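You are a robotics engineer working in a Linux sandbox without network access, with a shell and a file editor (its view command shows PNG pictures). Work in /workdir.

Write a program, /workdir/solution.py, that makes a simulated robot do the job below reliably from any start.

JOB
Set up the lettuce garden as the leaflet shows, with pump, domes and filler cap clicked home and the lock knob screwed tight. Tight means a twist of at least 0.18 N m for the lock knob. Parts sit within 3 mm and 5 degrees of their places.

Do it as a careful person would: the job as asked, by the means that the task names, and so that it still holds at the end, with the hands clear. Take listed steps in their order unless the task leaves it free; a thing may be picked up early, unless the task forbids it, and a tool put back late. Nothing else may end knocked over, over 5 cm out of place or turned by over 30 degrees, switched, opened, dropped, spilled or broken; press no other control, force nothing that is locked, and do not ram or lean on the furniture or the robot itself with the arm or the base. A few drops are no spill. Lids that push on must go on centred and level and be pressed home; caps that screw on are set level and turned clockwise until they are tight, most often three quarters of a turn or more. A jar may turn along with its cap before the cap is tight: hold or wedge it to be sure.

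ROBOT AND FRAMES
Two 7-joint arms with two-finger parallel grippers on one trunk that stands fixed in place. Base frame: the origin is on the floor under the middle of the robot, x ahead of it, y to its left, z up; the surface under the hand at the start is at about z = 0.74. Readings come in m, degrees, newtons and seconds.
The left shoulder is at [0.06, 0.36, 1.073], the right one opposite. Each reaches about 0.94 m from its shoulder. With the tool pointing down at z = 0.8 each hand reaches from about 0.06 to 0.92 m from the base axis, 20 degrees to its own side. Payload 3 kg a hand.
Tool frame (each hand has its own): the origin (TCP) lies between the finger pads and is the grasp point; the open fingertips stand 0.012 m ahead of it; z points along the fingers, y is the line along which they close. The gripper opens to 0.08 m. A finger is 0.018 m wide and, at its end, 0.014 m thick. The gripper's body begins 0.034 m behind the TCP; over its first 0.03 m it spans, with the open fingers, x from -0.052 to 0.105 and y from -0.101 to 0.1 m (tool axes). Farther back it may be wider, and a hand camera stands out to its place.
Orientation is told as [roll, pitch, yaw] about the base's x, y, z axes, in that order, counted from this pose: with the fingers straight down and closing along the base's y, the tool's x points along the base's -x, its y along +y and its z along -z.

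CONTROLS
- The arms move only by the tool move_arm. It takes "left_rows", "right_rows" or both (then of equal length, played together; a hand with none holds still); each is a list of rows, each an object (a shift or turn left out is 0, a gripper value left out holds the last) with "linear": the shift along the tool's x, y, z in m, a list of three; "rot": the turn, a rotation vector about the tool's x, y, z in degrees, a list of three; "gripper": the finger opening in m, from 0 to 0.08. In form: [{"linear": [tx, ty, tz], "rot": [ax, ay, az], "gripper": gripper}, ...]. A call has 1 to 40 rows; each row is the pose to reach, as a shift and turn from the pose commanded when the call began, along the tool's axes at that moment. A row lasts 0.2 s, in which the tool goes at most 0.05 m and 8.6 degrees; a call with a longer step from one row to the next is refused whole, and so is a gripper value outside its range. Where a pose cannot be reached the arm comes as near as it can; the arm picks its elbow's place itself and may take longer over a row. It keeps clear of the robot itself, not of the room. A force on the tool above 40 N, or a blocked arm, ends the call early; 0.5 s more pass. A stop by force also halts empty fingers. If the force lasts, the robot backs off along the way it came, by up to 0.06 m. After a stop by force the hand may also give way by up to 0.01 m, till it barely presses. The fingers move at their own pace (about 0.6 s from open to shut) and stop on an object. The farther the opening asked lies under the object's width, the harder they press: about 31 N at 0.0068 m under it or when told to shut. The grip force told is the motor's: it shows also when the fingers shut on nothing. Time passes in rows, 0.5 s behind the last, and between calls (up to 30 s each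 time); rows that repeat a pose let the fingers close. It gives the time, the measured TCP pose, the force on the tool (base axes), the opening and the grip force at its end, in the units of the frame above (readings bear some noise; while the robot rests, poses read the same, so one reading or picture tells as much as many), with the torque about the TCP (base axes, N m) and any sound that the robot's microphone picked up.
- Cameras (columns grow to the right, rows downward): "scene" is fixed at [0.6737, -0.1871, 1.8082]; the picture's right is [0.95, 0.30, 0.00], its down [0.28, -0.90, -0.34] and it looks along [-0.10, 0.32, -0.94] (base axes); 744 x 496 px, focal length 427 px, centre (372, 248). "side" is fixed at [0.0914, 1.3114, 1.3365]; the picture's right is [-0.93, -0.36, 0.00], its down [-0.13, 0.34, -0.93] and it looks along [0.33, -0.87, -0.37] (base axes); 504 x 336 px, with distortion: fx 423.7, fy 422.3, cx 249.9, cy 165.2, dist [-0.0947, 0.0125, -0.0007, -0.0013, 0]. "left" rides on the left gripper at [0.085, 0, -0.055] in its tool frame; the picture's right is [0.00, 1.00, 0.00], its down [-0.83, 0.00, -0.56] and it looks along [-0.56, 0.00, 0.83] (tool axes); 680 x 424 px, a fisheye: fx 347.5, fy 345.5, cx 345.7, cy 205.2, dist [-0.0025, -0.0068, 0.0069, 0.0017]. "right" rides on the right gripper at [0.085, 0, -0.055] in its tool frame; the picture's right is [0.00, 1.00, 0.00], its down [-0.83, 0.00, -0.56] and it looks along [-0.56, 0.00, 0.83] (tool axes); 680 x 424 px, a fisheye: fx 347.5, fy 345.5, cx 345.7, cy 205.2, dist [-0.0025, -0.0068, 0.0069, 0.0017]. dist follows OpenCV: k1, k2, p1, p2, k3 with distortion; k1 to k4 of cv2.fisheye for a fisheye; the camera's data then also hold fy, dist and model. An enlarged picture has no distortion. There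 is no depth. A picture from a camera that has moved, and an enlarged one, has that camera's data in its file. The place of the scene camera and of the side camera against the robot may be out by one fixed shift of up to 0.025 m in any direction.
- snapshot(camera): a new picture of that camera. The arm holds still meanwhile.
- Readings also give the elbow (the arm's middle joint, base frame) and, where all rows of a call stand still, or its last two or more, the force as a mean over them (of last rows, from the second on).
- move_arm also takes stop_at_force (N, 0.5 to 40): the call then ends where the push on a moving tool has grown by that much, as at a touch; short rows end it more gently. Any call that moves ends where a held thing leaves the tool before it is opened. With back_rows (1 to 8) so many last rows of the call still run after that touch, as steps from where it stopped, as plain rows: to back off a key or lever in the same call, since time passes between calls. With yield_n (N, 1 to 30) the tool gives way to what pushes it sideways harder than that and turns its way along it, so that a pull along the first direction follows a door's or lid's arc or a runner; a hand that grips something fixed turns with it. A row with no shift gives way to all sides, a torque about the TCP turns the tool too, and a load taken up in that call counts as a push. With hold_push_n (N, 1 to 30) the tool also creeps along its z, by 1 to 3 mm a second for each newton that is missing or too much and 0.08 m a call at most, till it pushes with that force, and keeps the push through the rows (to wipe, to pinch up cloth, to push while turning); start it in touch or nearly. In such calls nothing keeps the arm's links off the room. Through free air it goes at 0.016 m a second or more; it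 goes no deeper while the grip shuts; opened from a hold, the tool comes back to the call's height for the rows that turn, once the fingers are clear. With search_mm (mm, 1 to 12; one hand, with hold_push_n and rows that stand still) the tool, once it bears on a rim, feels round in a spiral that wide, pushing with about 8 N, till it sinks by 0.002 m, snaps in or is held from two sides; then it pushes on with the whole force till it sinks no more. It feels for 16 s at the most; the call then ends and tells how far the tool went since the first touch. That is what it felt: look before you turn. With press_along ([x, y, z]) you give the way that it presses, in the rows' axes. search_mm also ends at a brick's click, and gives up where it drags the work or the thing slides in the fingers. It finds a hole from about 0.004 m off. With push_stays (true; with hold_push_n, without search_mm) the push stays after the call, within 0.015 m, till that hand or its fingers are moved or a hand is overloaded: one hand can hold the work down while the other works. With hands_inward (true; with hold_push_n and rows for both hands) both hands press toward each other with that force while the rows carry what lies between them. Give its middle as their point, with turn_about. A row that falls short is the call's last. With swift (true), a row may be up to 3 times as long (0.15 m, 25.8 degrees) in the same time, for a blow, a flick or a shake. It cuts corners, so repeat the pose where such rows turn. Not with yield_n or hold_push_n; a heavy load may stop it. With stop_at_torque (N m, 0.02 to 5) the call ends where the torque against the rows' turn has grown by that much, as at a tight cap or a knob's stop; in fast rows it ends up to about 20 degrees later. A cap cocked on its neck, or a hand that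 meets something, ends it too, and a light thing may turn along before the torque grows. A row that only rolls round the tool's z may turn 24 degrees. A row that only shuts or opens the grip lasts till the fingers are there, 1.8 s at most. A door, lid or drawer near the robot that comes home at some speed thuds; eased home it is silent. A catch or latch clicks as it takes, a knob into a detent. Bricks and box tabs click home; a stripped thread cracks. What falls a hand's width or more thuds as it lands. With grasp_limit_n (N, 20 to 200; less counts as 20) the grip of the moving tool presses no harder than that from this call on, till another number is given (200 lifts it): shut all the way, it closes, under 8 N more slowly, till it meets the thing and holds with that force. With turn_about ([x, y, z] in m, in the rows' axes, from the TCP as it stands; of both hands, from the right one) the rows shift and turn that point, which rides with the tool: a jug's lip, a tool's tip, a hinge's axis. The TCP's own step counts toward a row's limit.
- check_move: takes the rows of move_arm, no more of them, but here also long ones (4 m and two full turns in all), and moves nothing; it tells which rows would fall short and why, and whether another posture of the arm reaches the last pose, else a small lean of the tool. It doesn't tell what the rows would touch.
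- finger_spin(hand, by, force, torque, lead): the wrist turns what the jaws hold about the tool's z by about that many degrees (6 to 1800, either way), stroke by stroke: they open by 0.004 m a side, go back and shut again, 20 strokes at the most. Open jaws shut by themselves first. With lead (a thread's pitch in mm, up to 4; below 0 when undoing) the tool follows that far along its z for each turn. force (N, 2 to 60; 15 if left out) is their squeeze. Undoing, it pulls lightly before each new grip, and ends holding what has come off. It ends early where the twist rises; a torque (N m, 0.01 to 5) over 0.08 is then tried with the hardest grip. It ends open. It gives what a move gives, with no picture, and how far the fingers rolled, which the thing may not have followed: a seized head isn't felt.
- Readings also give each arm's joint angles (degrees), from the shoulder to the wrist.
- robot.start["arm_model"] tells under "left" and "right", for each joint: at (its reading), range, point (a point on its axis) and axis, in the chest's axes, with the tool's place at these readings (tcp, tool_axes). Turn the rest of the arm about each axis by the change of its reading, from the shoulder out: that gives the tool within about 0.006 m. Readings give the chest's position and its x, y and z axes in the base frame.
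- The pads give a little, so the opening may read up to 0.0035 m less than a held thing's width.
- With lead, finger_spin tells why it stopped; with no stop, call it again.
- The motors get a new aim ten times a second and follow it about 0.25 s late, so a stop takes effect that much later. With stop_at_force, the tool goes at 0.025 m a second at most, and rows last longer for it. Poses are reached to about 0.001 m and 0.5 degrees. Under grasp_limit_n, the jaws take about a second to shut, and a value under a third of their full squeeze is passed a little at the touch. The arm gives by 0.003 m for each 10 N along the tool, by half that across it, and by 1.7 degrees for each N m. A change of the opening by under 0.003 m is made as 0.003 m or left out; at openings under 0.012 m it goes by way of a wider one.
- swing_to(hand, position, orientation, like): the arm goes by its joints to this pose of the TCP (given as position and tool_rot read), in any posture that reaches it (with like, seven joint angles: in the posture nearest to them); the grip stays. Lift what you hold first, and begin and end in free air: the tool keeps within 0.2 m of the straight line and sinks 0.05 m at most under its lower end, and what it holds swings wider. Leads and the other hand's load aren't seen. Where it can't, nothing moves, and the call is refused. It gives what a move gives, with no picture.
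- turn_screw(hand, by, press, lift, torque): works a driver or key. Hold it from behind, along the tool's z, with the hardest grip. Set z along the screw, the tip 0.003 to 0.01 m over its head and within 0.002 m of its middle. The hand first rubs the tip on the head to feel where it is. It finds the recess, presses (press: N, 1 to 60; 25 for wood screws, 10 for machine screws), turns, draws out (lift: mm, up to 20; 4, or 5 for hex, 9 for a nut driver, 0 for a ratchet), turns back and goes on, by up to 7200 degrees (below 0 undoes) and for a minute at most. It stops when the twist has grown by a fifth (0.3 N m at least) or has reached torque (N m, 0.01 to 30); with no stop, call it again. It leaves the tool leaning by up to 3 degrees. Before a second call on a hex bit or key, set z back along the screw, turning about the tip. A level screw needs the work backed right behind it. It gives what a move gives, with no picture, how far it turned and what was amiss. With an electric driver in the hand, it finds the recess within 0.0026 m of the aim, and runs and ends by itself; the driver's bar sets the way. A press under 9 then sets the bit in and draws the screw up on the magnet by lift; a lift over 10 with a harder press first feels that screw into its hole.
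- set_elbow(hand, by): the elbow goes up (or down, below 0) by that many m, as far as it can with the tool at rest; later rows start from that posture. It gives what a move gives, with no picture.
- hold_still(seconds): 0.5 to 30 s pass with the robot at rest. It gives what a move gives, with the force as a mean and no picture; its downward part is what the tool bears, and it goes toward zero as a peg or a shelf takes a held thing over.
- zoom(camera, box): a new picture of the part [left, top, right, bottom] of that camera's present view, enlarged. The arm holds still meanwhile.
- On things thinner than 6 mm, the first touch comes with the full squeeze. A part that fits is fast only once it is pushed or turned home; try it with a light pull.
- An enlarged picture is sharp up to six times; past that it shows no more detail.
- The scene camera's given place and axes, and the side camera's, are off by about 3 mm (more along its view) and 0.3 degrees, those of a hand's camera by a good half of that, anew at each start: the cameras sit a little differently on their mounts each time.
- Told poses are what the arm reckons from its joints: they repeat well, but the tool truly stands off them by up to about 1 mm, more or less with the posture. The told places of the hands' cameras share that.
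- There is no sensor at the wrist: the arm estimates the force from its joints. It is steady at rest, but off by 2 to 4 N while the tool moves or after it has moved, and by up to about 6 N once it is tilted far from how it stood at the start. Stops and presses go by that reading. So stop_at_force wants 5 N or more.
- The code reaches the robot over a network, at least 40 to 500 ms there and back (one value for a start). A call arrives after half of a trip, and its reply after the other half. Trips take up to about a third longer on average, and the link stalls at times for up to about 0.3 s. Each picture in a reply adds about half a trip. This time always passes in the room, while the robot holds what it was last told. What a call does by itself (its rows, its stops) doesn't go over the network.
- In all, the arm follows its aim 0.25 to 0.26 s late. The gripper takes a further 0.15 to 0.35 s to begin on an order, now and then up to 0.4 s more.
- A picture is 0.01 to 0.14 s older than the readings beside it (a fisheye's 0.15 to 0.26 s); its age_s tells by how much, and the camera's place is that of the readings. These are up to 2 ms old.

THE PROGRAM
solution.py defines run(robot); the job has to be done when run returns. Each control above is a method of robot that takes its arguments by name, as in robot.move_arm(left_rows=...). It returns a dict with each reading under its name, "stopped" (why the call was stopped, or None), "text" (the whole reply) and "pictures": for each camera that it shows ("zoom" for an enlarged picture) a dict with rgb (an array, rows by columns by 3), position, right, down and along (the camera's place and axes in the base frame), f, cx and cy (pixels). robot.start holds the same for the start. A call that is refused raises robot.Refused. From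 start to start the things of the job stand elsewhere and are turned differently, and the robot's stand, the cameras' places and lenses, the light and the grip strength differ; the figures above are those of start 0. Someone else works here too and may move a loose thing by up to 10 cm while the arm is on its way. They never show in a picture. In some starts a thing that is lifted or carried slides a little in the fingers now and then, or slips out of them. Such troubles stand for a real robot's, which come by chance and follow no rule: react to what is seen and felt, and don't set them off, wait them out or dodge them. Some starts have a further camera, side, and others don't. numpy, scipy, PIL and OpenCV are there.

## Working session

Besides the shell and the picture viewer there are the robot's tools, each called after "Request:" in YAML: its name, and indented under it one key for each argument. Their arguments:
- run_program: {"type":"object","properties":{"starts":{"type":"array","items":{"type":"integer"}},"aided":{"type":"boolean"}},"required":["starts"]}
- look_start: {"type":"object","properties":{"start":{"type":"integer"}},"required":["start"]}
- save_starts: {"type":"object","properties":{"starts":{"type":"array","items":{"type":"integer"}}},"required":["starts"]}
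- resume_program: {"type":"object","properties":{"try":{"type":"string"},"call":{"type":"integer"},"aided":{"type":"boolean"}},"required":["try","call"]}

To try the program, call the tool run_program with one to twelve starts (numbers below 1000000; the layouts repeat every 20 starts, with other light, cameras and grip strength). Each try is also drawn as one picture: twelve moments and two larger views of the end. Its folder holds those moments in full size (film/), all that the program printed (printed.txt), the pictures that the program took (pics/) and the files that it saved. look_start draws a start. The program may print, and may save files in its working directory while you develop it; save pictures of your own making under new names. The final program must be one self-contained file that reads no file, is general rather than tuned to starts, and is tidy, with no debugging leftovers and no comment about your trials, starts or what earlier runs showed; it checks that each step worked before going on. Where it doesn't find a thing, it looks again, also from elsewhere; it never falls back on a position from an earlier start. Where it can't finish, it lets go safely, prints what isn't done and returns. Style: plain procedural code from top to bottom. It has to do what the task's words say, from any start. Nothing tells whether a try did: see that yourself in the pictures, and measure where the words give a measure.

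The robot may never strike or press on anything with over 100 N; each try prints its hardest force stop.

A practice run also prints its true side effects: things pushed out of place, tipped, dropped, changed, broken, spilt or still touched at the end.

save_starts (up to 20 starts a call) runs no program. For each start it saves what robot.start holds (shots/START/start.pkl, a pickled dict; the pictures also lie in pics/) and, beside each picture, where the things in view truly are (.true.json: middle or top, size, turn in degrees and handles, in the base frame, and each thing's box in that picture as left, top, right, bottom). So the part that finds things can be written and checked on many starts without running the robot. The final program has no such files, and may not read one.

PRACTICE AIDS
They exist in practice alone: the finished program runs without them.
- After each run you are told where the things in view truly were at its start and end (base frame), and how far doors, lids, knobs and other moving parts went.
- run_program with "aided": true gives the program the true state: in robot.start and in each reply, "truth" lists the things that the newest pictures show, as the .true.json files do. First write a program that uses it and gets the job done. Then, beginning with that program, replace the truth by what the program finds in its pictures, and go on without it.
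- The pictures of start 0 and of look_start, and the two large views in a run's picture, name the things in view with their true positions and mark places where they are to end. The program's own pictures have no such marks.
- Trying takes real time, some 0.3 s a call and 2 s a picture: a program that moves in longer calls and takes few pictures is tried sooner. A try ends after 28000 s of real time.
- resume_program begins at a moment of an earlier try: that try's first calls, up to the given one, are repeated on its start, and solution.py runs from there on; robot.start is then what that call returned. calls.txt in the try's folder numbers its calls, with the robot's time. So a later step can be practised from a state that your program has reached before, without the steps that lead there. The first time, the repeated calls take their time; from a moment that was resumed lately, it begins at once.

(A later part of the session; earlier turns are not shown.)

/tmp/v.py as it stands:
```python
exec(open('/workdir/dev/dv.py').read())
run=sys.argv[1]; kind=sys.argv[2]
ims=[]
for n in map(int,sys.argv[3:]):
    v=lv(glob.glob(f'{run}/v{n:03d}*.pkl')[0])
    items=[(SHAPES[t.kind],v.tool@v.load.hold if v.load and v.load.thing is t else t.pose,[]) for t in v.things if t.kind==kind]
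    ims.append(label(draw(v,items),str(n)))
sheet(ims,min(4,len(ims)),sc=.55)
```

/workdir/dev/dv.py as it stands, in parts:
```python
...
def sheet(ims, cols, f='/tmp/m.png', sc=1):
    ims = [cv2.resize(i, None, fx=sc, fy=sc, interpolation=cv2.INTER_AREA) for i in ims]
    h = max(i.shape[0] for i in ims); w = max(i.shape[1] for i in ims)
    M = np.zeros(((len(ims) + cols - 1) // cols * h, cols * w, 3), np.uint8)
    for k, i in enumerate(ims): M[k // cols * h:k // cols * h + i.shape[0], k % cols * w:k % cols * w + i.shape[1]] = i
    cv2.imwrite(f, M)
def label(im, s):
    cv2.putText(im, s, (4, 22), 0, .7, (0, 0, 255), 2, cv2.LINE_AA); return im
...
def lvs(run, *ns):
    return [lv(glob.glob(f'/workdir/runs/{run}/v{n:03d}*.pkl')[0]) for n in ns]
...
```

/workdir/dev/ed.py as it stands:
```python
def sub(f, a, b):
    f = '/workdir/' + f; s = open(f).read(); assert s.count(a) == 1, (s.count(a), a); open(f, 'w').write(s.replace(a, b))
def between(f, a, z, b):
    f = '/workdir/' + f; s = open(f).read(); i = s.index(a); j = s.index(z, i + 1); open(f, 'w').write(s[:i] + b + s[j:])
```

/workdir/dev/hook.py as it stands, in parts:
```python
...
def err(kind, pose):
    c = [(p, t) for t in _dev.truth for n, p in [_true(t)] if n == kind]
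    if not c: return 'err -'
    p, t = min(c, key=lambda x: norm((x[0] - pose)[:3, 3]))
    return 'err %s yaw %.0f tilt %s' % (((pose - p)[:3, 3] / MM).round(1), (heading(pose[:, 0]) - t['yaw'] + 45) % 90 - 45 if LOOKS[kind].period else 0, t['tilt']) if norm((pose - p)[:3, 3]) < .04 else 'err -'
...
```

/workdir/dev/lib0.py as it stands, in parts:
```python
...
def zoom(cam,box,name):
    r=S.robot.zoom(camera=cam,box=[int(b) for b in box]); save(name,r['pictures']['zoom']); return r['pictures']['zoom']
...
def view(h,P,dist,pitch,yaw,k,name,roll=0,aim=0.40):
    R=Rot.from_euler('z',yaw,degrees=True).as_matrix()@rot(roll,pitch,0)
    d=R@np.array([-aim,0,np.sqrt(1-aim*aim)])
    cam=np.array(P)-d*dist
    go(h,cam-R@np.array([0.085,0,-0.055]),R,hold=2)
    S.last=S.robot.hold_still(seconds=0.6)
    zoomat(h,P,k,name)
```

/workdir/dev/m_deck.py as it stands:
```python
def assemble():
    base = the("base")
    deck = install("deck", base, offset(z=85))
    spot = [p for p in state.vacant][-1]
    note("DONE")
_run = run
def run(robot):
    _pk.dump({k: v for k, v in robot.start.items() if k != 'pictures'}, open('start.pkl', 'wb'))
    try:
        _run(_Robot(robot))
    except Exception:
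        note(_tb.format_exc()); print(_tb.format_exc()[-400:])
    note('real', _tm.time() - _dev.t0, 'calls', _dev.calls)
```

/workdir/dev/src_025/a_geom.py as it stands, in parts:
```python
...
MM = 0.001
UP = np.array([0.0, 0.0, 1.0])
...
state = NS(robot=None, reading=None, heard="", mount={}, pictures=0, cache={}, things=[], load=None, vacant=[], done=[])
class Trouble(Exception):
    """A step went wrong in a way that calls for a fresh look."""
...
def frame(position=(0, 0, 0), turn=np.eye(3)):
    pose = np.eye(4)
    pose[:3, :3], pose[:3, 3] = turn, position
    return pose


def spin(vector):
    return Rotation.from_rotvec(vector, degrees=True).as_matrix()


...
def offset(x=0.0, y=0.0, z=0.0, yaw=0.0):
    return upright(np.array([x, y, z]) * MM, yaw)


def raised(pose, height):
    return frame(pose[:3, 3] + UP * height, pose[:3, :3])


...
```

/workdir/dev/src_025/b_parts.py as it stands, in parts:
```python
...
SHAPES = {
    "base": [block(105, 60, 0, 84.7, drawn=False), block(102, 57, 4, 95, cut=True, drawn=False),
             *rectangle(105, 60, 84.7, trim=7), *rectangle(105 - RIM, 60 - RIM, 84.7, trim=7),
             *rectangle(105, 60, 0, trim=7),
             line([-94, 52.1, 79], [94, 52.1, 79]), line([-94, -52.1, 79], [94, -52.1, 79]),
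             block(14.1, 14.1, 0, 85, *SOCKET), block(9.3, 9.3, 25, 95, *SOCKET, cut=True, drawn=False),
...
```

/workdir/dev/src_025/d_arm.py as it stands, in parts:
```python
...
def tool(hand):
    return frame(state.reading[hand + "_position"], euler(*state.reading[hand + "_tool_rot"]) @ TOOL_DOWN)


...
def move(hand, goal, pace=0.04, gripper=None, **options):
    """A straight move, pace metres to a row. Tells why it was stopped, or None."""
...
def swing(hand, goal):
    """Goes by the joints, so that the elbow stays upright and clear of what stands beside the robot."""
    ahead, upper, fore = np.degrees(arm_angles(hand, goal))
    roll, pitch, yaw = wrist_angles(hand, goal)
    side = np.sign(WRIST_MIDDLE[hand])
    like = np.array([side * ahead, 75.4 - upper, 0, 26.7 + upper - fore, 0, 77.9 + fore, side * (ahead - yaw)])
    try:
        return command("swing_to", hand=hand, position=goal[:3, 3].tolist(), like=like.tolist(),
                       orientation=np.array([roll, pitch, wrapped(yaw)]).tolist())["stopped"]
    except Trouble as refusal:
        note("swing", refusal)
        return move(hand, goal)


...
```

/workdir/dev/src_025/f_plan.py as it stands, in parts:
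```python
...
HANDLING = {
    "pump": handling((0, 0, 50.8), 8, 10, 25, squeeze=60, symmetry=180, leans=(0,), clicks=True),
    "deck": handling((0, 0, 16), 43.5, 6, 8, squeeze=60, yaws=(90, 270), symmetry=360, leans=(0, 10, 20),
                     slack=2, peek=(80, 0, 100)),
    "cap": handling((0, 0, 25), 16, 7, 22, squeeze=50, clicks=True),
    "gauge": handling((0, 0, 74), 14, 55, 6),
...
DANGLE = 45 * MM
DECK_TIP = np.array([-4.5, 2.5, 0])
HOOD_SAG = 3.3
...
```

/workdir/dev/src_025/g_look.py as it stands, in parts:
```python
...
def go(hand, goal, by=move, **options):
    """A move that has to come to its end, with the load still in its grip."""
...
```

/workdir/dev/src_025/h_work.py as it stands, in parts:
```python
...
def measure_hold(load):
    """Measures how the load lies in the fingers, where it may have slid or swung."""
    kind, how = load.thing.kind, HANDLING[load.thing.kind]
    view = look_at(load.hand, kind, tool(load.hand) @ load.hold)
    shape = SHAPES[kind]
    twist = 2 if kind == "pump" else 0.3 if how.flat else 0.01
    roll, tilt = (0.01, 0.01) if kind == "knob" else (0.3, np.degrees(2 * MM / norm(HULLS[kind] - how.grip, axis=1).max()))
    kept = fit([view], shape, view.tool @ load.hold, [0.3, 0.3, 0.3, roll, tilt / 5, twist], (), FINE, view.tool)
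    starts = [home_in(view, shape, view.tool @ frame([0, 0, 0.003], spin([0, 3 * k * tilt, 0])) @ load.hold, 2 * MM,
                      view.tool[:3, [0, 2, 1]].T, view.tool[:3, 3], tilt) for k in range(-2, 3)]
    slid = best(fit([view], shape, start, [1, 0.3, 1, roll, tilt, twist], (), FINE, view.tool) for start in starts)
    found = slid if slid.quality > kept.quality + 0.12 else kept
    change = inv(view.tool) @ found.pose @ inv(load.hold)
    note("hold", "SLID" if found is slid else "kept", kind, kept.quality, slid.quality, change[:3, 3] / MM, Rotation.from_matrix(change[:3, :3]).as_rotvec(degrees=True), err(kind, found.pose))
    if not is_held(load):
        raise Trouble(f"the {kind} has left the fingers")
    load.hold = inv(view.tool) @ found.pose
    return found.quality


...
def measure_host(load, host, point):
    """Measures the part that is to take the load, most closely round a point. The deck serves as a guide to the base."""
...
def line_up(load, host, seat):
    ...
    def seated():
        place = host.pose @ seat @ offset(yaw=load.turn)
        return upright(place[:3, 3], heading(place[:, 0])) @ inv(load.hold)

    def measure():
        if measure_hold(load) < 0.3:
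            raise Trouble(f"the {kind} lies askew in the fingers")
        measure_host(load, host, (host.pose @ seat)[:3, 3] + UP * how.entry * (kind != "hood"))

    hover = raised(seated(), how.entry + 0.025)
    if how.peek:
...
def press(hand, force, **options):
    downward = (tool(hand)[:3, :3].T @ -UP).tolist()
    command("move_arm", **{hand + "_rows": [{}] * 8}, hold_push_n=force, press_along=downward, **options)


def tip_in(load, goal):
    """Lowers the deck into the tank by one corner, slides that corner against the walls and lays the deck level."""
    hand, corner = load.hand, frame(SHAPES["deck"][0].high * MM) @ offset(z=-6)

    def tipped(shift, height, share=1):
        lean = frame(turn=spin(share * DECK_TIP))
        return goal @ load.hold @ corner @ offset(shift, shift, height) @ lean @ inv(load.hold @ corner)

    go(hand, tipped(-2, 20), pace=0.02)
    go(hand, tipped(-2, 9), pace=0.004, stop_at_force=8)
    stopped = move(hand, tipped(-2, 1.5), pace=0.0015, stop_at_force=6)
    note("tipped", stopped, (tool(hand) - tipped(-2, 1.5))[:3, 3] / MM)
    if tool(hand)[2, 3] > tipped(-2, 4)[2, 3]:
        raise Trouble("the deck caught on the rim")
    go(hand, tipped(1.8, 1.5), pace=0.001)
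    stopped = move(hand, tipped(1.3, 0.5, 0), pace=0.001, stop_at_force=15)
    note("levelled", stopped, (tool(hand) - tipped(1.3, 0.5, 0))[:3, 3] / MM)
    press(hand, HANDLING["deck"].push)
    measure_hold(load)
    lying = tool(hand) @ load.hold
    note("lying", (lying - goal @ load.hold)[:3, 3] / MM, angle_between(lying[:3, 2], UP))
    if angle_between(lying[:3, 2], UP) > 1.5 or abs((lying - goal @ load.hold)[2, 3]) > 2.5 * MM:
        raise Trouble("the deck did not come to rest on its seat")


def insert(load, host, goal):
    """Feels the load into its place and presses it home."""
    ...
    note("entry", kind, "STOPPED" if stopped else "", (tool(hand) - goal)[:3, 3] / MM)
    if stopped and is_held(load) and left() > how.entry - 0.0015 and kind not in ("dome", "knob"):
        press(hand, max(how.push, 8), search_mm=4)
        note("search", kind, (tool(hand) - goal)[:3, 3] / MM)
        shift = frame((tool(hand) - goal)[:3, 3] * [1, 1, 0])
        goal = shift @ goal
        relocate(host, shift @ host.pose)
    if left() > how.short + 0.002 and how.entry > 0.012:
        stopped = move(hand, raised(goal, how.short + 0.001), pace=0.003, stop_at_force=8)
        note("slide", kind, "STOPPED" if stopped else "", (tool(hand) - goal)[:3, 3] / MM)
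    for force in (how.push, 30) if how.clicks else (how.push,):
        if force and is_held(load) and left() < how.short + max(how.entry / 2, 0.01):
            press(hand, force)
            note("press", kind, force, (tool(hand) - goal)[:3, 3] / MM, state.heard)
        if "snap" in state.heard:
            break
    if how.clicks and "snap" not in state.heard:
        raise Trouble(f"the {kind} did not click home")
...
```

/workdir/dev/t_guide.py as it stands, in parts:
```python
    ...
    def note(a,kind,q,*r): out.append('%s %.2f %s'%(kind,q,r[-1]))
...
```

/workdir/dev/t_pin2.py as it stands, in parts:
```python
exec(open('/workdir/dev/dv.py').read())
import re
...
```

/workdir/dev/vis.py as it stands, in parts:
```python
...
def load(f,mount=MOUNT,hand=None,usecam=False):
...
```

```bash
cd /workdir; cat > /tmp/e.py <<'E'
import sys; sys.path.insert(0,'/workdir/dev')
from ed import *
between('src/h_work.py','def tip_in(','    press(hand, HANDLING["deck"].push)','''def tip_in(load, goal):
    """Lowers the deck into the tank by one corner and levels it against the end wall, then against the side wall."""
    hand, corner = load.hand, frame(SHAPES["deck"][0].high * MM) @ offset(z=-6)

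    def tipped(x, y, z, roll=DECK_ROLL, pitch=DECK_PITCH):
        return goal @ load.hold @ corner @ offset(x, y, z) @ frame(turn=spin([roll, pitch, 0])) @ inv(load.hold @ corner)

    go(hand, tipped(-2, -2.5, 20), pace=0.02)
    go(hand, tipped(-2, -2.5, 9), pace=0.004, stop_at_force=8)
    move(hand, tipped(-2, -2.5, 1.5), pace=0.0015, stop_at_force=6)
    note("tipped", (tool(hand) - tipped(-2, -2.5, 1.5))[:3, 3] / MM)
    if tool(hand)[2, 3] > tipped(-2, -2.5, 4)[2, 3]:
        raise Trouble("the deck caught on the rim")
    go(hand, tipped(1.5, -2.5, 1.5), pace=0.001)
    move(hand, tipped(1.2, -2.5, 1.5, pitch=0), pace=0.001, stop_at_force=15)
    note("edged", (tool(hand) - tipped(1.2, -2.5, 1.5, pitch=0))[:3, 3] / MM)
    go(hand, tipped(0.8, 2, 1.5, pitch=0), pace=0.001)
    move(hand, tipped(0.8, 1.4, 0.5, roll=0, pitch=0), pace=0.001, stop_at_force=15)
    note("levelled", (tool(hand) - tipped(0.8, 1.4, 0.5, 0, 0))[:3, 3] / MM)
''')
sub('src/f_plan.py','DECK_TIP = np.array([-4.5, 2.5, 0])','DECK_ROLL, DECK_PITCH = -5.0, 2.5')
E
python /tmp/e.py; dev/mk.sh dev/m_deck.py
```

```text
1535 solution.py
```

Request:
run_program:
  starts: [77,85,97,94,95,96]
  aided: true

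```text
start 77: the program ran to its end; ended at 239 s after 123 calls; force stops 0; side effects: none; picture: runs/027_start77/film.png
truly, at the start (base frame, m): garden base middle [0.484, 0.002, 0.782], turned -76.0 degrees; grow deck middle [0.612, 0.315, 0.757], turned -90.0 degrees; water gauge middle [0.575, 0.175, 0.785], turned -90.0 degrees; grow basket middle [0.512, 0.387, 0.771], turned -90.0 degrees; seed plug middle [0.453, 0.387, 0.774], turned -90.0 degrees; grow basket middle [0.512, 0.319, 0.771], turned -90.0 degrees; seed plug middle [0.453, 0.319, 0.774], turned -90.0 degrees; grow basket middle [0.512, 0.251, 0.771], turned -90.0 degrees; seed plug middle [0.453, 0.251, 0.774], turned -90.0 degrees; grow basket middle [0.512, 0.183, 0.771], turned -90.0 degrees; seed plug middle [0.453, 0.183, 0.774], turned -90.0 degrees; lamp post middle [0.658, -0.448, 0.859], turned -91.0 degrees; lamp hood middle [0.612, -0.306, 0.757], turned -91.0 degrees; water pump middle [0.64, 0.175, 0.768], turned -90.0 degrees; grow dome middle [0.646, -0.103, 0.758], turned -85.0 degrees; grow dome middle [0.476, -0.292, 0.762], turned -91.0 degrees
truly, at the end (base frame, m): garden base middle [0.485, 0.001, 0.782], turned -75.0 degrees; grow deck middle [0.472, -0.003, 0.832], turned -75.0 degrees; water gauge middle [0.575, 0.175, 0.785], turned -90.0 degrees; grow basket middle [0.512, 0.387, 0.771], turned -90.0 degrees; seed plug middle [0.453, 0.387, 0.774], turned -90.0 degrees; grow basket middle [0.512, 0.319, 0.771], turned -90.0 degrees; seed plug middle [0.453, 0.319, 0.774], turned -90.0 degrees; grow basket middle [0.512, 0.251, 0.771], turned -90.0 degrees; seed plug middle [0.453, 0.251, 0.774], turned -90.0 degrees; grow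 basket middle [0.512, 0.183, 0.771], turned -90.0 degrees; seed plug middle [0.453, 0.183, 0.774], turned -90.0 degrees; lamp post middle [0.658, -0.448, 0.859], turned -91.0 degrees; lamp hood middle [0.612, -0.306, 0.757], turned -91.0 degrees; water pump middle [0.64, 0.175, 0.768], turned -90.0 degrees; grow dome middle [0.646, -0.103, 0.758], turned -85.0 degrees; grow dome middle [0.476, -0.292, 0.762], turned -91.0 degrees
The lettuce garden is set up.

start 85: the program ran to its end; ended at 324 s after 176 calls; force stops 0; side effects: none; picture: runs/027_start85/film.png
truly, at the start (base frame, m): garden base middle [0.541, 0.055, 0.782], turned -90.0 degrees; grow deck middle [0.562, 0.365, 0.757], turned -90.0 degrees; water gauge middle [0.525, 0.225, 0.785], turned -90.0 degrees; grow basket middle [0.462, 0.437, 0.771], turned -90.0 degrees; seed plug middle [0.403, 0.437, 0.774], turned -90.0 degrees; grow basket middle [0.462, 0.369, 0.771], turned -90.0 degrees; seed plug middle [0.403, 0.369, 0.774], turned -90.0 degrees; grow basket middle [0.462, 0.301, 0.771], turned -90.0 degrees; seed plug middle [0.403, 0.301, 0.774], turned -90.0 degrees; grow basket middle [0.462, 0.233, 0.771], turned -90.0 degrees; seed plug middle [0.403, 0.233, 0.774], turned -90.0 degrees; lamp post middle [0.597, -0.379, 0.859], turned -90.0 degrees; lamp hood middle [0.55, -0.237, 0.757], turned -90.0 degrees; water pump middle [0.59, 0.225, 0.768], turned -90.0 degrees; grow dome middle [0.411, -0.036, 0.758], turned -13.0 degrees; grow dome middle [0.414, -0.225, 0.762], turned -90.0 degrees
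truly, at the end (base frame, m): garden base middle [0.543, 0.054, 0.782], turned -90.0 degrees; grow deck middle [0.53, 0.054, 0.832], turned -90.0 degrees; water gauge middle [0.525, 0.225, 0.785], turned -90.0 degrees; grow basket middle [0.462, 0.437, 0.771], turned -90.0 degrees; seed plug middle [0.403, 0.437, 0.774], turned -90.0 degrees; grow basket middle [0.462, 0.369, 0.771], turned -90.0 degrees; seed plug middle [0.403, 0.369, 0.774], turned -90.0 degrees; grow basket middle [0.462, 0.301, 0.771], turned -90.0 degrees; seed plug middle [0.403, 0.301, 0.774], turned -90.0 degrees; grow basket middle [0.462, 0.233, 0.771], turned -90.0 degrees; seed plug middle [0.403, 0.233, 0.774], turned -90.0 degrees; lamp post middle [0.597, -0.379, 0.859], turned -90.0 degrees; lamp hood middle [0.55, -0.237, 0.757], turned -90.0 degrees; water pump middle [0.59, 0.225, 0.768], turned -90.0 degrees; grow dome middle [0.411, -0.036, 0.758], turned -13.0 degrees; grow dome middle [0.414, -0.225, 0.762], turned -90.0 degrees
At the deck: the base is not where it was.
The lettuce garden is set up.

start 97: the program ran to its end; ended at 234 s after 123 calls; force stops 0; side effects: none; picture: runs/027_start97/film.png
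truly, at the start (base frame, m): garden base middle [0.484, 0.002, 0.782], turned -76.0 degrees; grow deck middle [0.612, 0.315, 0.757], turned -90.0 degrees; water gauge middle [0.575, 0.175, 0.785], turned -90.0 degrees; grow basket middle [0.512, 0.387, 0.771], turned -90.0 degrees; seed plug middle [0.453, 0.387, 0.774], turned -90.0 degrees; grow basket middle [0.512, 0.319, 0.771], turned -90.0 degrees; seed plug middle [0.453, 0.319, 0.774], turned -90.0 degrees; grow basket middle [0.512, 0.251, 0.771], turned -90.0 degrees; seed plug middle [0.453, 0.251, 0.774], turned -90.0 degrees; grow basket middle [0.512, 0.183, 0.771], turned -90.0 degrees; seed plug middle [0.453, 0.183, 0.774], turned -90.0 degrees; lamp post middle [0.658, -0.448, 0.859], turned -91.0 degrees; lamp hood middle [0.612, -0.306, 0.757], turned -91.0 degrees; water pump middle [0.64, 0.175, 0.768], turned -90.0 degrees; grow dome middle [0.646, -0.103, 0.758], turned -85.0 degrees; grow dome middle [0.476, -0.292, 0.762], turned -91.0 degrees
truly, at the end (base frame, m): garden base middle [0.484, 0.001, 0.782], turned -76.0 degrees; grow deck middle [0.472, -0.003, 0.832], turned -76.0 degrees; water gauge middle [0.575, 0.175, 0.785], turned -90.0 degrees; grow basket middle [0.512, 0.387, 0.771], turned -90.0 degrees; seed plug middle [0.453, 0.387, 0.774], turned -90.0 degrees; grow basket middle [0.512, 0.319, 0.771], turned -90.0 degrees; seed plug middle [0.453, 0.319, 0.774], turned -90.0 degrees; grow basket middle [0.512, 0.251, 0.771], turned -90.0 degrees; seed plug middle [0.453, 0.251, 0.774], turned -90.0 degrees; grow basket middle [0.512, 0.183, 0.771], turned -90.0 degrees; seed plug middle [0.453, 0.183, 0.774], turned -90.0 degrees; lamp post middle [0.658, -0.448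, 0.859], turned -91.0 degrees; lamp hood middle [0.612, -0.306, 0.757], turned -91.0 degrees; water pump middle [0.64, 0.175, 0.768], turned -90.0 degrees; grow dome middle [0.646, -0.103, 0.758], turned -85.0 degrees; grow dome middle [0.476, -0.292, 0.762], turned -91.0 degrees
The lettuce garden is set up.

start 94: the program ran to its end; ended at 256 s after 123 calls; force stops 0; side effects: none; picture: runs/027_start94/film.png
truly, at the start (base frame, m): garden base middle [0.707, 0.101, 0.782], turned -99.0 degrees; grow deck middle [0.762, 0.415, 0.757], turned -90.0 degrees; water gauge middle [0.725, 0.275, 0.785], turned -90.0 degrees; grow basket middle [0.662, 0.487, 0.771], turned -90.0 degrees; seed plug middle [0.603, 0.487, 0.774], turned -90.0 degrees; grow basket middle [0.662, 0.419, 0.771], turned -90.0 degrees; seed plug middle [0.603, 0.419, 0.774], turned -90.0 degrees; grow basket middle [0.662, 0.351, 0.771], turned -90.0 degrees; seed plug middle [0.603, 0.351, 0.774], turned -90.0 degrees; grow basket middle [0.662, 0.283, 0.771], turned -90.0 degrees; seed plug middle [0.603, 0.283, 0.774], turned -90.0 degrees; lamp post middle [0.84, -0.329, 0.859], turned -80.0 degrees; lamp hood middle [0.769, -0.197, 0.757], turned -80.0 degrees; water pump middle [0.79, 0.275, 0.768], turned -90.0 degrees; grow dome middle [0.561, -0.025, 0.758], turned 46.0 degrees; grow dome middle [0.633, -0.209, 0.762], turned -80.0 degrees
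truly, at the end (base frame, m): garden base middle [0.708, 0.1, 0.782], turned -99.0 degrees; grow deck middle [0.694, 0.101, 0.832], turned -99.0 degrees; water gauge middle [0.725, 0.275, 0.785], turned -90.0 degrees; grow basket middle [0.662, 0.487, 0.771], turned -90.0 degrees; seed plug middle [0.603, 0.487, 0.774], turned -90.0 degrees; grow basket middle [0.662, 0.419, 0.771], turned -90.0 degrees; seed plug middle [0.603, 0.419, 0.774], turned -90.0 degrees; grow basket middle [0.662, 0.351, 0.771], turned -90.0 degrees; seed plug middle [0.603, 0.351, 0.774], turned -90.0 degrees; grow basket middle [0.662, 0.283, 0.771], turned -90.0 degrees; seed plug middle [0.603, 0.283, 0.774], turned -90.0 degrees; lamp post middle [0.84, -0.329, 0.859], turned -80.0 degrees; lamp hood middle [0.769, -0.197, 0.757], turned -80.0 degrees; water pump middle [0.79, 0.275, 0.768], turned -90.0 degrees; grow dome middle [0.561, -0.025, 0.758], turned 46.0 degrees; grow dome middle [0.633, -0.209, 0.762], turned -80.0 degrees
The lettuce garden is set up.

start 95: the program ran to its end; ended at 230 s after 123 calls; force stops 0; side effects: none; picture: runs/027_start95/film.png
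truly, at the start (base frame, m): garden base middle [0.56, 0.038, 0.782], turned 91.0 degrees; grow deck middle [0.652, 0.354, 0.757], turned -88.0 degrees; water gauge middle [0.621, 0.212, 0.785], turned -88.0 degrees; grow basket middle [0.549, 0.422, 0.771], turned -88.0 degrees; seed plug middle [0.49, 0.419, 0.774], turned -88.0 degrees; grow basket middle [0.552, 0.354, 0.771], turned -88.0 degrees; seed plug middle [0.493, 0.351, 0.774], turned -88.0 degrees; grow basket middle [0.555, 0.286, 0.771], turned -88.0 degrees; seed plug middle [0.496, 0.283, 0.774], turned -88.0 degrees; grow basket middle [0.558, 0.218, 0.771], turned -88.0 degrees; seed plug middle [0.499, 0.215, 0.774], turned -88.0 degrees; lamp post middle [0.696, -0.352, 0.859], turned -83.0 degrees; lamp hood middle [0.632, -0.217, 0.757], turned -83.0 degrees; water pump middle [0.686, 0.215, 0.768], turned -88.0 degrees; grow dome middle [0.68, -0.034, 0.758], turned 123.0 degrees; grow dome middle [0.495, -0.223, 0.762], turned -83.0 degrees
truly, at the end (base frame, m): garden base middle [0.56, 0.039, 0.782], turned 91.0 degrees; grow deck middle [0.573, 0.039, 0.832], turned 91.0 degrees; water gauge middle [0.621, 0.212, 0.785], turned -88.0 degrees; grow basket middle [0.549, 0.422, 0.771], turned -88.0 degrees; seed plug middle [0.49, 0.419, 0.774], turned -88.0 degrees; grow basket middle [0.552, 0.354, 0.771], turned -88.0 degrees; seed plug middle [0.493, 0.351, 0.774], turned -88.0 degrees; grow basket middle [0.555, 0.286, 0.771], turned -88.0 degrees; seed plug middle [0.496, 0.283, 0.774], turned -88.0 degrees; grow basket middle [0.558, 0.218, 0.771], turned -88.0 degrees; seed plug middle [0.499, 0.215, 0.774], turned -88.0 degrees; lamp post middle [0.696, -0.352, 0.859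], turned -83.0 degrees; lamp hood middle [0.632, -0.217, 0.757], turned -83.0 degrees; water pump middle [0.686, 0.215, 0.768], turned -88.0 degrees; grow dome middle [0.68, -0.034, 0.758], turned 123.0 degrees; grow dome middle [0.495, -0.223, 0.762], turned -83.0 degrees
The lettuce garden is set up.

start 96: the program ran to its end; ended at 199 s after 123 calls; force stops 0; side effects: none; picture: runs/027_start96/film.png
truly, at the start (base frame, m): garden base middle [0.621, -0.044, 0.782], turned -14.0 degrees; grow deck middle [0.667, 0.257, 0.757], turned -89.0 degrees; water gauge middle [0.633, 0.116, 0.785], turned -89.0 degrees; grow basket middle [0.565, 0.326, 0.771], turned -89.0 degrees; seed plug middle [0.506, 0.325, 0.774], turned -89.0 degrees; grow basket middle [0.567, 0.258, 0.771], turned -89.0 degrees; seed plug middle [0.508, 0.257, 0.774], turned -89.0 degrees; grow basket middle [0.568, 0.19, 0.771], turned -89.0 degrees; seed plug middle [0.509, 0.189, 0.774], turned -89.0 degrees; grow basket middle [0.57, 0.122, 0.771], turned -89.0 degrees; seed plug middle [0.511, 0.121, 0.774], turned -89.0 degrees; lamp post middle [0.695, -0.455, 0.859], turned -90.0 degrees; lamp hood middle [0.649, -0.313, 0.757], turned -90.0 degrees; water pump middle [0.698, 0.117, 0.768], turned -89.0 degrees; grow dome middle [0.453, -0.22, 0.758], turned 54.0 degrees; grow dome middle [0.512, -0.301, 0.762], turned -90.0 degrees
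truly, at the end (base frame, m): garden base middle [0.621, -0.044, 0.782], turned -14.0 degrees; grow deck middle [0.618, -0.057, 0.832], turned -14.0 degrees; water gauge middle [0.633, 0.116, 0.785], turned -89.0 degrees; grow basket middle [0.565, 0.326, 0.771], turned -89.0 degrees; seed plug middle [0.506, 0.325, 0.774], turned -89.0 degrees; grow basket middle [0.567, 0.258, 0.771], turned -89.0 degrees; seed plug middle [0.508, 0.257, 0.774], turned -89.0 degrees; grow basket middle [0.568, 0.19, 0.771], turned -89.0 degrees; seed plug middle [0.509, 0.189, 0.774], turned -89.0 degrees; grow basket middle [0.57, 0.122, 0.771], turned -89.0 degrees; seed plug middle [0.511, 0.121, 0.774], turned -89.0 degrees; lamp post middle [0.695, -0.455, 0.859], turned -90.0 degrees; lamp hood middle [0.649, -0.313, 0.757], turned -90.0 degrees; water pump middle [0.698, 0.117, 0.768], turned -89.0 degrees; grow dome middle [0.453, -0.22, 0.758], turned 54.0 degrees; grow dome middle [0.512, -0.301, 0.762], turned -90.0 degrees
The lettuce garden is set up.
```

```bash
cd /workdir; for d in runs/027*; do echo == $d; grep -v '^   \.' $d/log.txt | grep -E 'pinned|tipped|edged|levelled|lying|placed|TROUBLE' | cut -c1-130; done
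```

```text
== runs/027_start77
#79 v20 c53 pinned base 0.655 [-0.57  1.73 -1.16] err [-0.6  0.3 -1.2] yaw -0 tilt 0
#104 v26 c55 tipped [-0.39 -0.49  0.22]
#106 v26 c55 edged [-0.11  0.82 -0.48]
#108 v26 c55 levelled [ 0.09 -0.9   0.41]
#111 v27 c56 lying [ 2.1  -1.3  -0.79] 0.178
#117 v29 c56 placed deck 0.872 [ 2.01 -1.29 -0.59] 0.185 False err [-2.1  1.1 -0.1] yaw -0 tilt 0
== runs/027_start85
#79 v20 c48 pinned base 0.531 [2.01 1.51 0.44] err [1.  0.2 0.4] yaw -0 tilt 0
#101 v26 c49 TROUBLE deck the base is not where it was
#132 v32 c53 pinned base 0.528 [0.501, 0.0856, 0.7627] err [ 0.9 -0.   0.8] yaw -0 tilt 0
#157 v38 c55 tipped [-0.68  0.99  0.15]
#159 v38 c55 edged [-0.17  0.22  0.25]
#161 v38 c55 levelled [ 0.37 -0.66  0.46]
#164 v39 c56 lying [ 2.15 -1.79  0.76] 0.211
#170 v41 c57 placed deck 0.859 [ 2.67 -1.9   0.9 ] 0.208 False err [-2.5  1.8  0.2] yaw -1 tilt 0
== runs/027_start94
#79 v20 c47 pinned base 0.861 [ 1.85  0.58 -0.27] err [-0.4 -0.5 -0.3] yaw -0 tilt 0
#104 v26 c48 tipped [-0.16  0.29  0.05]
#106 v26 c48 edged [0.25 0.28 0.54]
#108 v26 c48 levelled [ 0.13 -0.53  0.4 ]
#111 v27 c49 lying [ 1.38 -1.66  0.3 ] 0.141
#117 v29 c50 placed deck 0.833 [ 1.79 -1.59  0.63] 0.224 False err [-1.   1.4 -0.1] yaw -0 tilt 0
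== runs/027_start95
#79 v20 c47 pinned base 0.804 [0.41 0.49 0.16] err [0.3 0.5 0.2] yaw -0 tilt 0
#104 v26 c49 tipped [0.25 0.15 0.11]
#106 v26 c49 edged [-0.91 -0.17  0.13]
#108 v26 c49 levelled [-0.07  0.16  1.26]
#111 v27 c49 lying [-1.24  1.12  0.36] 0.0749
#117 v29 c50 placed deck 0.828 [-1.65  1.1   0.62] 0.13 False err [ 1.5  0.  -0.1] yaw -0 tilt 0
== runs/027_start96
#79 v20 c56 pinned base 0.575 [-1.25 -0.03 -0.09] err [-1.2 -0.4 -0.1] yaw -0 tilt 0
#104 v26 c58 tipped [ 0.06  0.42 -0.26]
#106 v26 c58 edged [0.52 0.1  0.15]
#108 v26 c58 levelled [-0.42 -0.53  0.37]
#111 v27 c58 lying [1.61 0.13 0.27] 0.16
#117 v29 c59 placed deck 0.819 [1.6  0.68 0.39] 0.0556 False err [-1.8 -0.7  0. ] yaw 0 tilt 0
== runs/027_start97
#79 v20 c52 pinned base 0.854 [ 1.31 -1.29 -0.36] err [-0.6  0.  -0.4] yaw -0 tilt 0
#104 v26 c54 tipped [0.16 0.08 0.2 ]
#106 v26 c54 edged [-0.01  0.65 -0.59]
#108 v26 c54 levelled [ 0.19 -0.49  0.76]
#111 v27 c54 lying [ 1.81 -1.23  0.67] 0.158
#117 v29 c55 placed deck 0.898 [ 2.13 -1.    0.89] 0.148 False err [-2.   1.3  0. ] yaw 0 tilt 0
```

```bash
cd /workdir; grep -h 'host base' runs/02[5-7]*/log.txt | awk '{printf "%s:%.2f ", $2, $6}'; echo; grep -v '^   \.' runs/027_start85/log.txt | sed -n 8,22p | cut -c1-150; OMP_NUM_THREADS=1 python /tmp/v.py runs/027_start85 base 24 26
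```

```text
v24:0.80 v26:0.65 v24:0.72 v26:0.82 v24:0.59 v26:0.48 v34:0.48 v36:0.52 v44:0.65 v46:0.64 v55:0.74 v57:0.62 v24:0.87 v26:0.60 v24:0.58 v26:0.54 v24:0.66 v26:0.64 v25:0.63 v32:0.72 v34:0.52 v43:0.78 v45:0.49 v54:0.62 v56:0.47 v149:0.95 v25:0.62 v32:0.69 v34:0.45 v127:0.85 v25:0.54 v39:0.64 v41:0.76 v134:0.85 v25:0.67 v32:0.76 v34:0.63 v127:0.96 v25:0.62 v32:0.76 v34:0.83 v127:0.72 v32:0.74 v39:0.81 v41:0.73 v134:0.77 v24:0.75 v26:0.48 v24:0.62 v26:0.37 v36:0.68 v38:0.72 v24:0.77 v26:0.70 v24:0.84 v26:0.42 v24:0.66 v26:0.52 v24:0.92 v26:0.67 
#94 v23 c49 hold kept deck 0.914 0.916 [ 0.2  -0.06  0.14] [-0.   -0.17 -0.03] err [-0.2 -0.1  2.3] yaw -1 tilt 1
#96 v24 c49 host base 0.623 [0.68 0.33 0.02] 0.00801 err [1.7 0.5 0. ] yaw -0 tilt 0
#99 v25 c49 hold kept deck 0.931 0.932 [0.   0.01 0.02] [ 0.02 -0.09 -0.01] err [0.3 0.1 1.5] yaw -1 tilt 0
#101 v26 c49 host base 0.371 [-0.17  0.02  0.12] 0.00267 err [1.5 0.5 0.1] yaw -0 tilt 0
#101 v26 c49 TROUBLE deck the base is not where it was
#107 v27 c50 hold kept deck 0.952 0.952 [ 0.04 -0.02  0.01] [-0.04  0.06 -0.  ] err [0.3 0.3 0.7] yaw -0 tilt 0
#120 v29 c51 seek base 2 0.671 [-1.33 -0.61  0.36] err [ 0.4 -0.1  0.4] yaw -0 tilt 0
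#120 v29 c51 way deck hand=left yaw=270 lean=0 turn=0 effort=25.8
#132 v32 c53 pinned base 0.528 [0.501, 0.0856, 0.7627] err [ 0.9 -0.   0.8] yaw -0 tilt 0
#136 v33 c54 sight deck 0.826 [ 0.55  0.   -0.26] err [0.4 0.4 0.8] yaw 0 tilt 0
#140 v34 c54 again deck 0.929 0.83 [-0.04 -0.03  0.46] [-0.05 -0.    0.02] err [0.4 0.4 1.3] yaw 0 tilt 0
#142 v34 c54 gripped deck 0.0436 [-0.22  0.27 -0.26]
#147 v35 c54 hold kept deck 0.912 0.915 [-0.14 -0.05  0.36] [ 0.36 -0.12  0.  ] err [ 0.5 -0.1  2.4] yaw -0 tilt 1
#149 v36 c55 host base 0.681 [-0.32  0.02  0.52] 0.00363 err [0.5 0.  0.5] yaw -0 tilt 0
#152 v37 c55 hold kept deck 0.936 0.939 [-0.    0.01  0.04] [ 0.01 -0.09 -0.01] err [0.3 0.8 1.9] yaw -1 tilt 0
```

View /tmp/m.png

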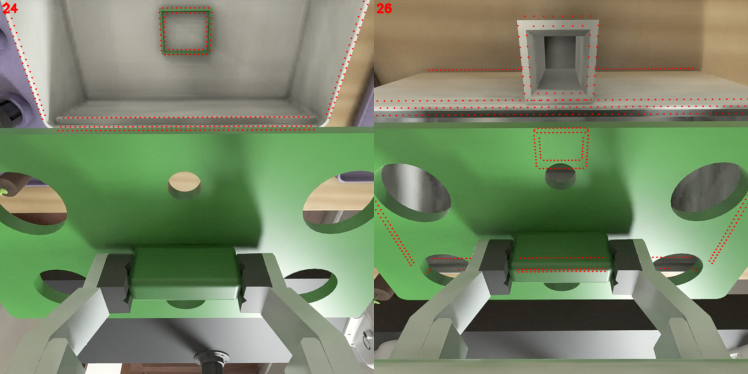

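```bash
cd /workdir; cat > /tmp/e.py <<'E'
import sys; sys.path.insert(0,'/workdir/dev')
from ed import *
sub('src/h_work.py','''    def measure():
        if measure_hold(load) < 0.3:
            raise Trouble(f"the {kind} lies askew in the fingers")
        measure_host(load, host, (host.pose @ seat)[:3, 3] + UP * how.entry * (kind != "hood"))

''','')
sub('src/h_work.py','''    measure()
    if kind == "deck":
        go(load.hand, raised(seated(), how.entry + 0.015), pace=0.02)
        measure()
''','''    if measure_hold(load) < 0.3:
        raise Trouble(f"the {kind} lies askew in the fingers")
    measure_host(load, host, (host.pose @ seat)[:3, 3] + UP * how.entry * (kind != "hood"))
''')
sub('src/h_work.py','''    change = inv(view.tool) @ found.pose @ inv(load.hold)
    note("hold", "SLID" if found is slid else "kept", kind, kept.quality, slid.quality, change[:3, 3] / MM, Rotation.from_matrix(change[:3, :3]).as_rotvec(degrees=True), err(kind, found.pose))
''','''    note("hold", "SLID" if found is slid else "kept", kind, kept.quality, slid.quality, (change := inv(view.tool) @ found.pose @ inv(load.hold))[:3, 3] / MM, Rotation.from_matrix(change[:3, :3]).as_rotvec(degrees=True), err(kind, found.pose))
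''')
sub('src/h_work.py','''        stopped = move(hand, raised(goal, how.short + 0.001), pace=0.003, stop_at_force=8)
        note("slide", kind, "STOPPED" if stopped else "", (tool(hand) - goal)[:3, 3] / MM)''','''        move(hand, raised(goal, how.short + 0.001), pace=0.003, stop_at_force=8)
        note("slide", kind, "STOPPED" if state.reading["stopped"] else "", (tool(hand) - goal)[:3, 3] / MM)''')
sub('src/d_arm.py','''    except Trouble as refusal:
        note("swing", refusal)''','''    except Trouble:
        note("swing refused")''')
E
python /tmp/e.py; ls runs/026_start92 | grep -v '^v[0-9]'; ls runs/026_start92/film; cat runs/026_start92/printed.txt | head -20
```

```text
calls.txt
film
film.png
log.txt
pics
printed.txt
solution.py
start.pkl
00_0s.png
01_37s.png
02_99s.png
03_145s.png
04_204s.png
05_283s.png
06_352s.png
07_486s.png
08_670s.png
09_827s.png
10_966s.png
11_1160s.png
The lettuce garden is set up.
```

View /workdir/runs/026_start92/film.png

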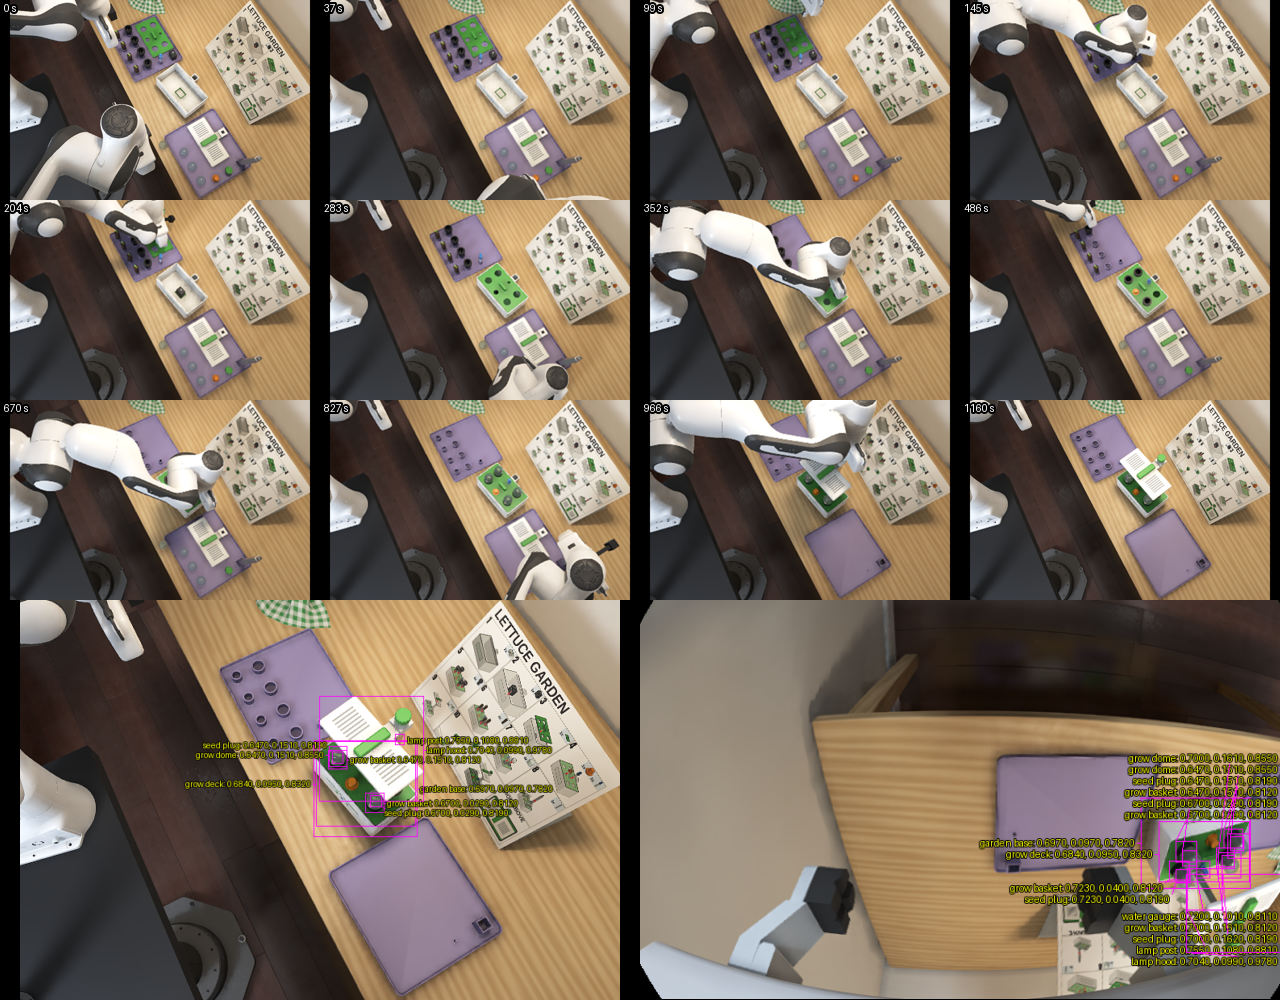

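```bash
cd /workdir; ls runs | head -20 | tr '\n' ' '; ls runs/001*/pics runs/002*/pics | head -70 | tr '\n' ' '
```

```text
002_start3 003_start4 004_start0 005_start0 006_start0 007_start2 008_start13 008_start22 008_start4 008_start7 009_start4 010_start4 011_start0 011_start1 011_start13 011_start14 011_start15 011_start19 011_start6 011_start9 runs/002_start3/pics: 000_left.json 000_left.png 000_right.json 000_right.png 000_scene.json 000_scene.png 000_side.json 000_side.png 001_zoom.json 001_zoom.png 002_zoom.json 002_zoom.png 003_zoom.json 003_zoom.png 004_zoom.json 004_zoom.png 005_left.json 005_left.png ls: cannot access 'runs/001*/pics': No such file or directory
```

```bash
cd /workdir; cat > /tmp/l.py <<'E'
exec(open('/workdir/dev/dv.py').read())
vs=lvs('026_start92',*range(1,13))
sheet([label(v.rgb[...,::-1].copy(),str(i+1)) for i,v in enumerate(vs)],6,sc=.4)
E
python /tmp/l.py; ls runs/003_start4/pics | grep png | tr '\n' ' '; ls pics | head
```

```text
000_left.png 000_right.png 000_scene.png 000_side.png 
```

View /tmp/m.png

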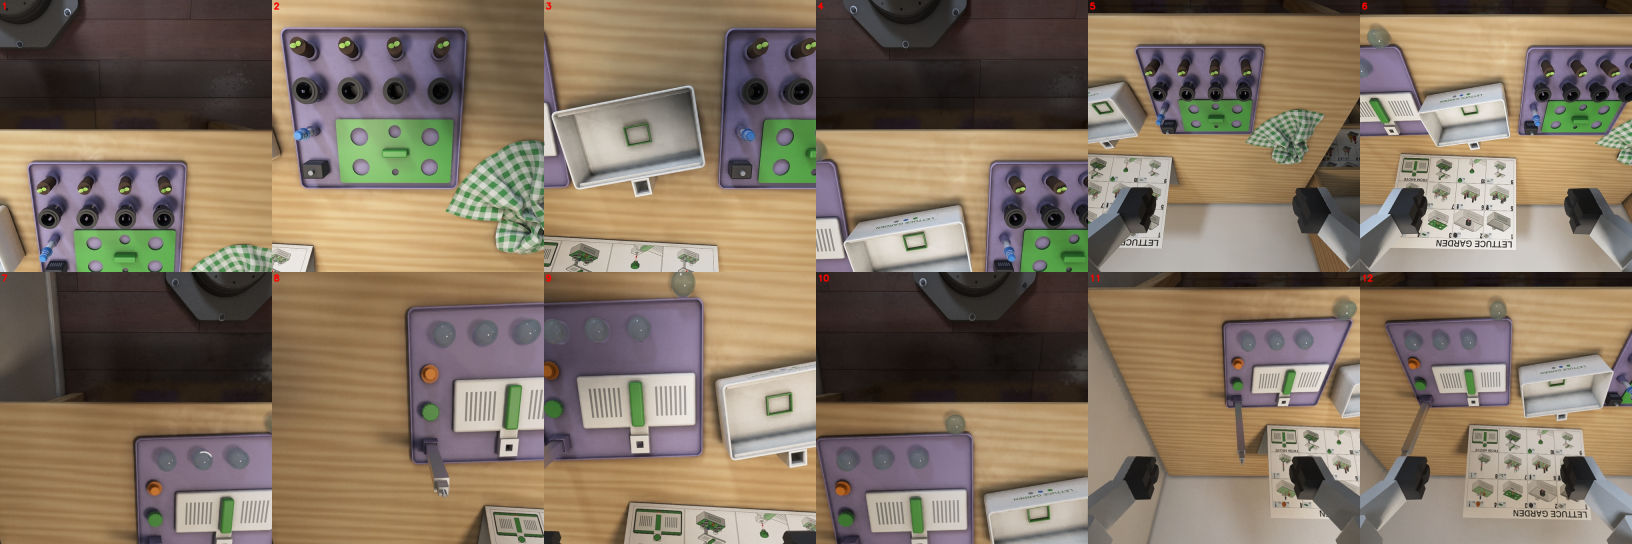

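```bash
cd /workdir; python - <<'E'
import cv2,glob,numpy as np
fs=sorted(glob.glob('runs/002_start3/pics/*zoom.png'))+sorted(glob.glob('runs/002_start3/*.png'))+sorted(glob.glob('runs/003_start4/*.png'))
print([(f,cv2.imread(f).shape) for f in fs])
ims=[cv2.imread(f) for f in fs[:4]]
h=max(i.shape[0] for i in ims);w=max(i.shape[1] for i in ims)
M=np.zeros((2*h,2*w,3),np.uint8)
for k,i in enumerate(ims): M[k//2*h:k//2*h+i.shape[0],k%2*w:k%2*w+i.shape[1]]=i
cv2.imwrite('/tmp/m.png',M)
E
```

```text
[('runs/002_start3/pics/001_zoom.png', (496, 744, 3)), ('runs/002_start3/pics/002_zoom.png', (496, 744, 3)), ('runs/002_start3/pics/003_zoom.png', (496, 744, 3)), ('runs/002_start3/pics/004_zoom.png', (496, 744, 3)), ('runs/002_start3/film.png', (1000, 1280, 3))]
```

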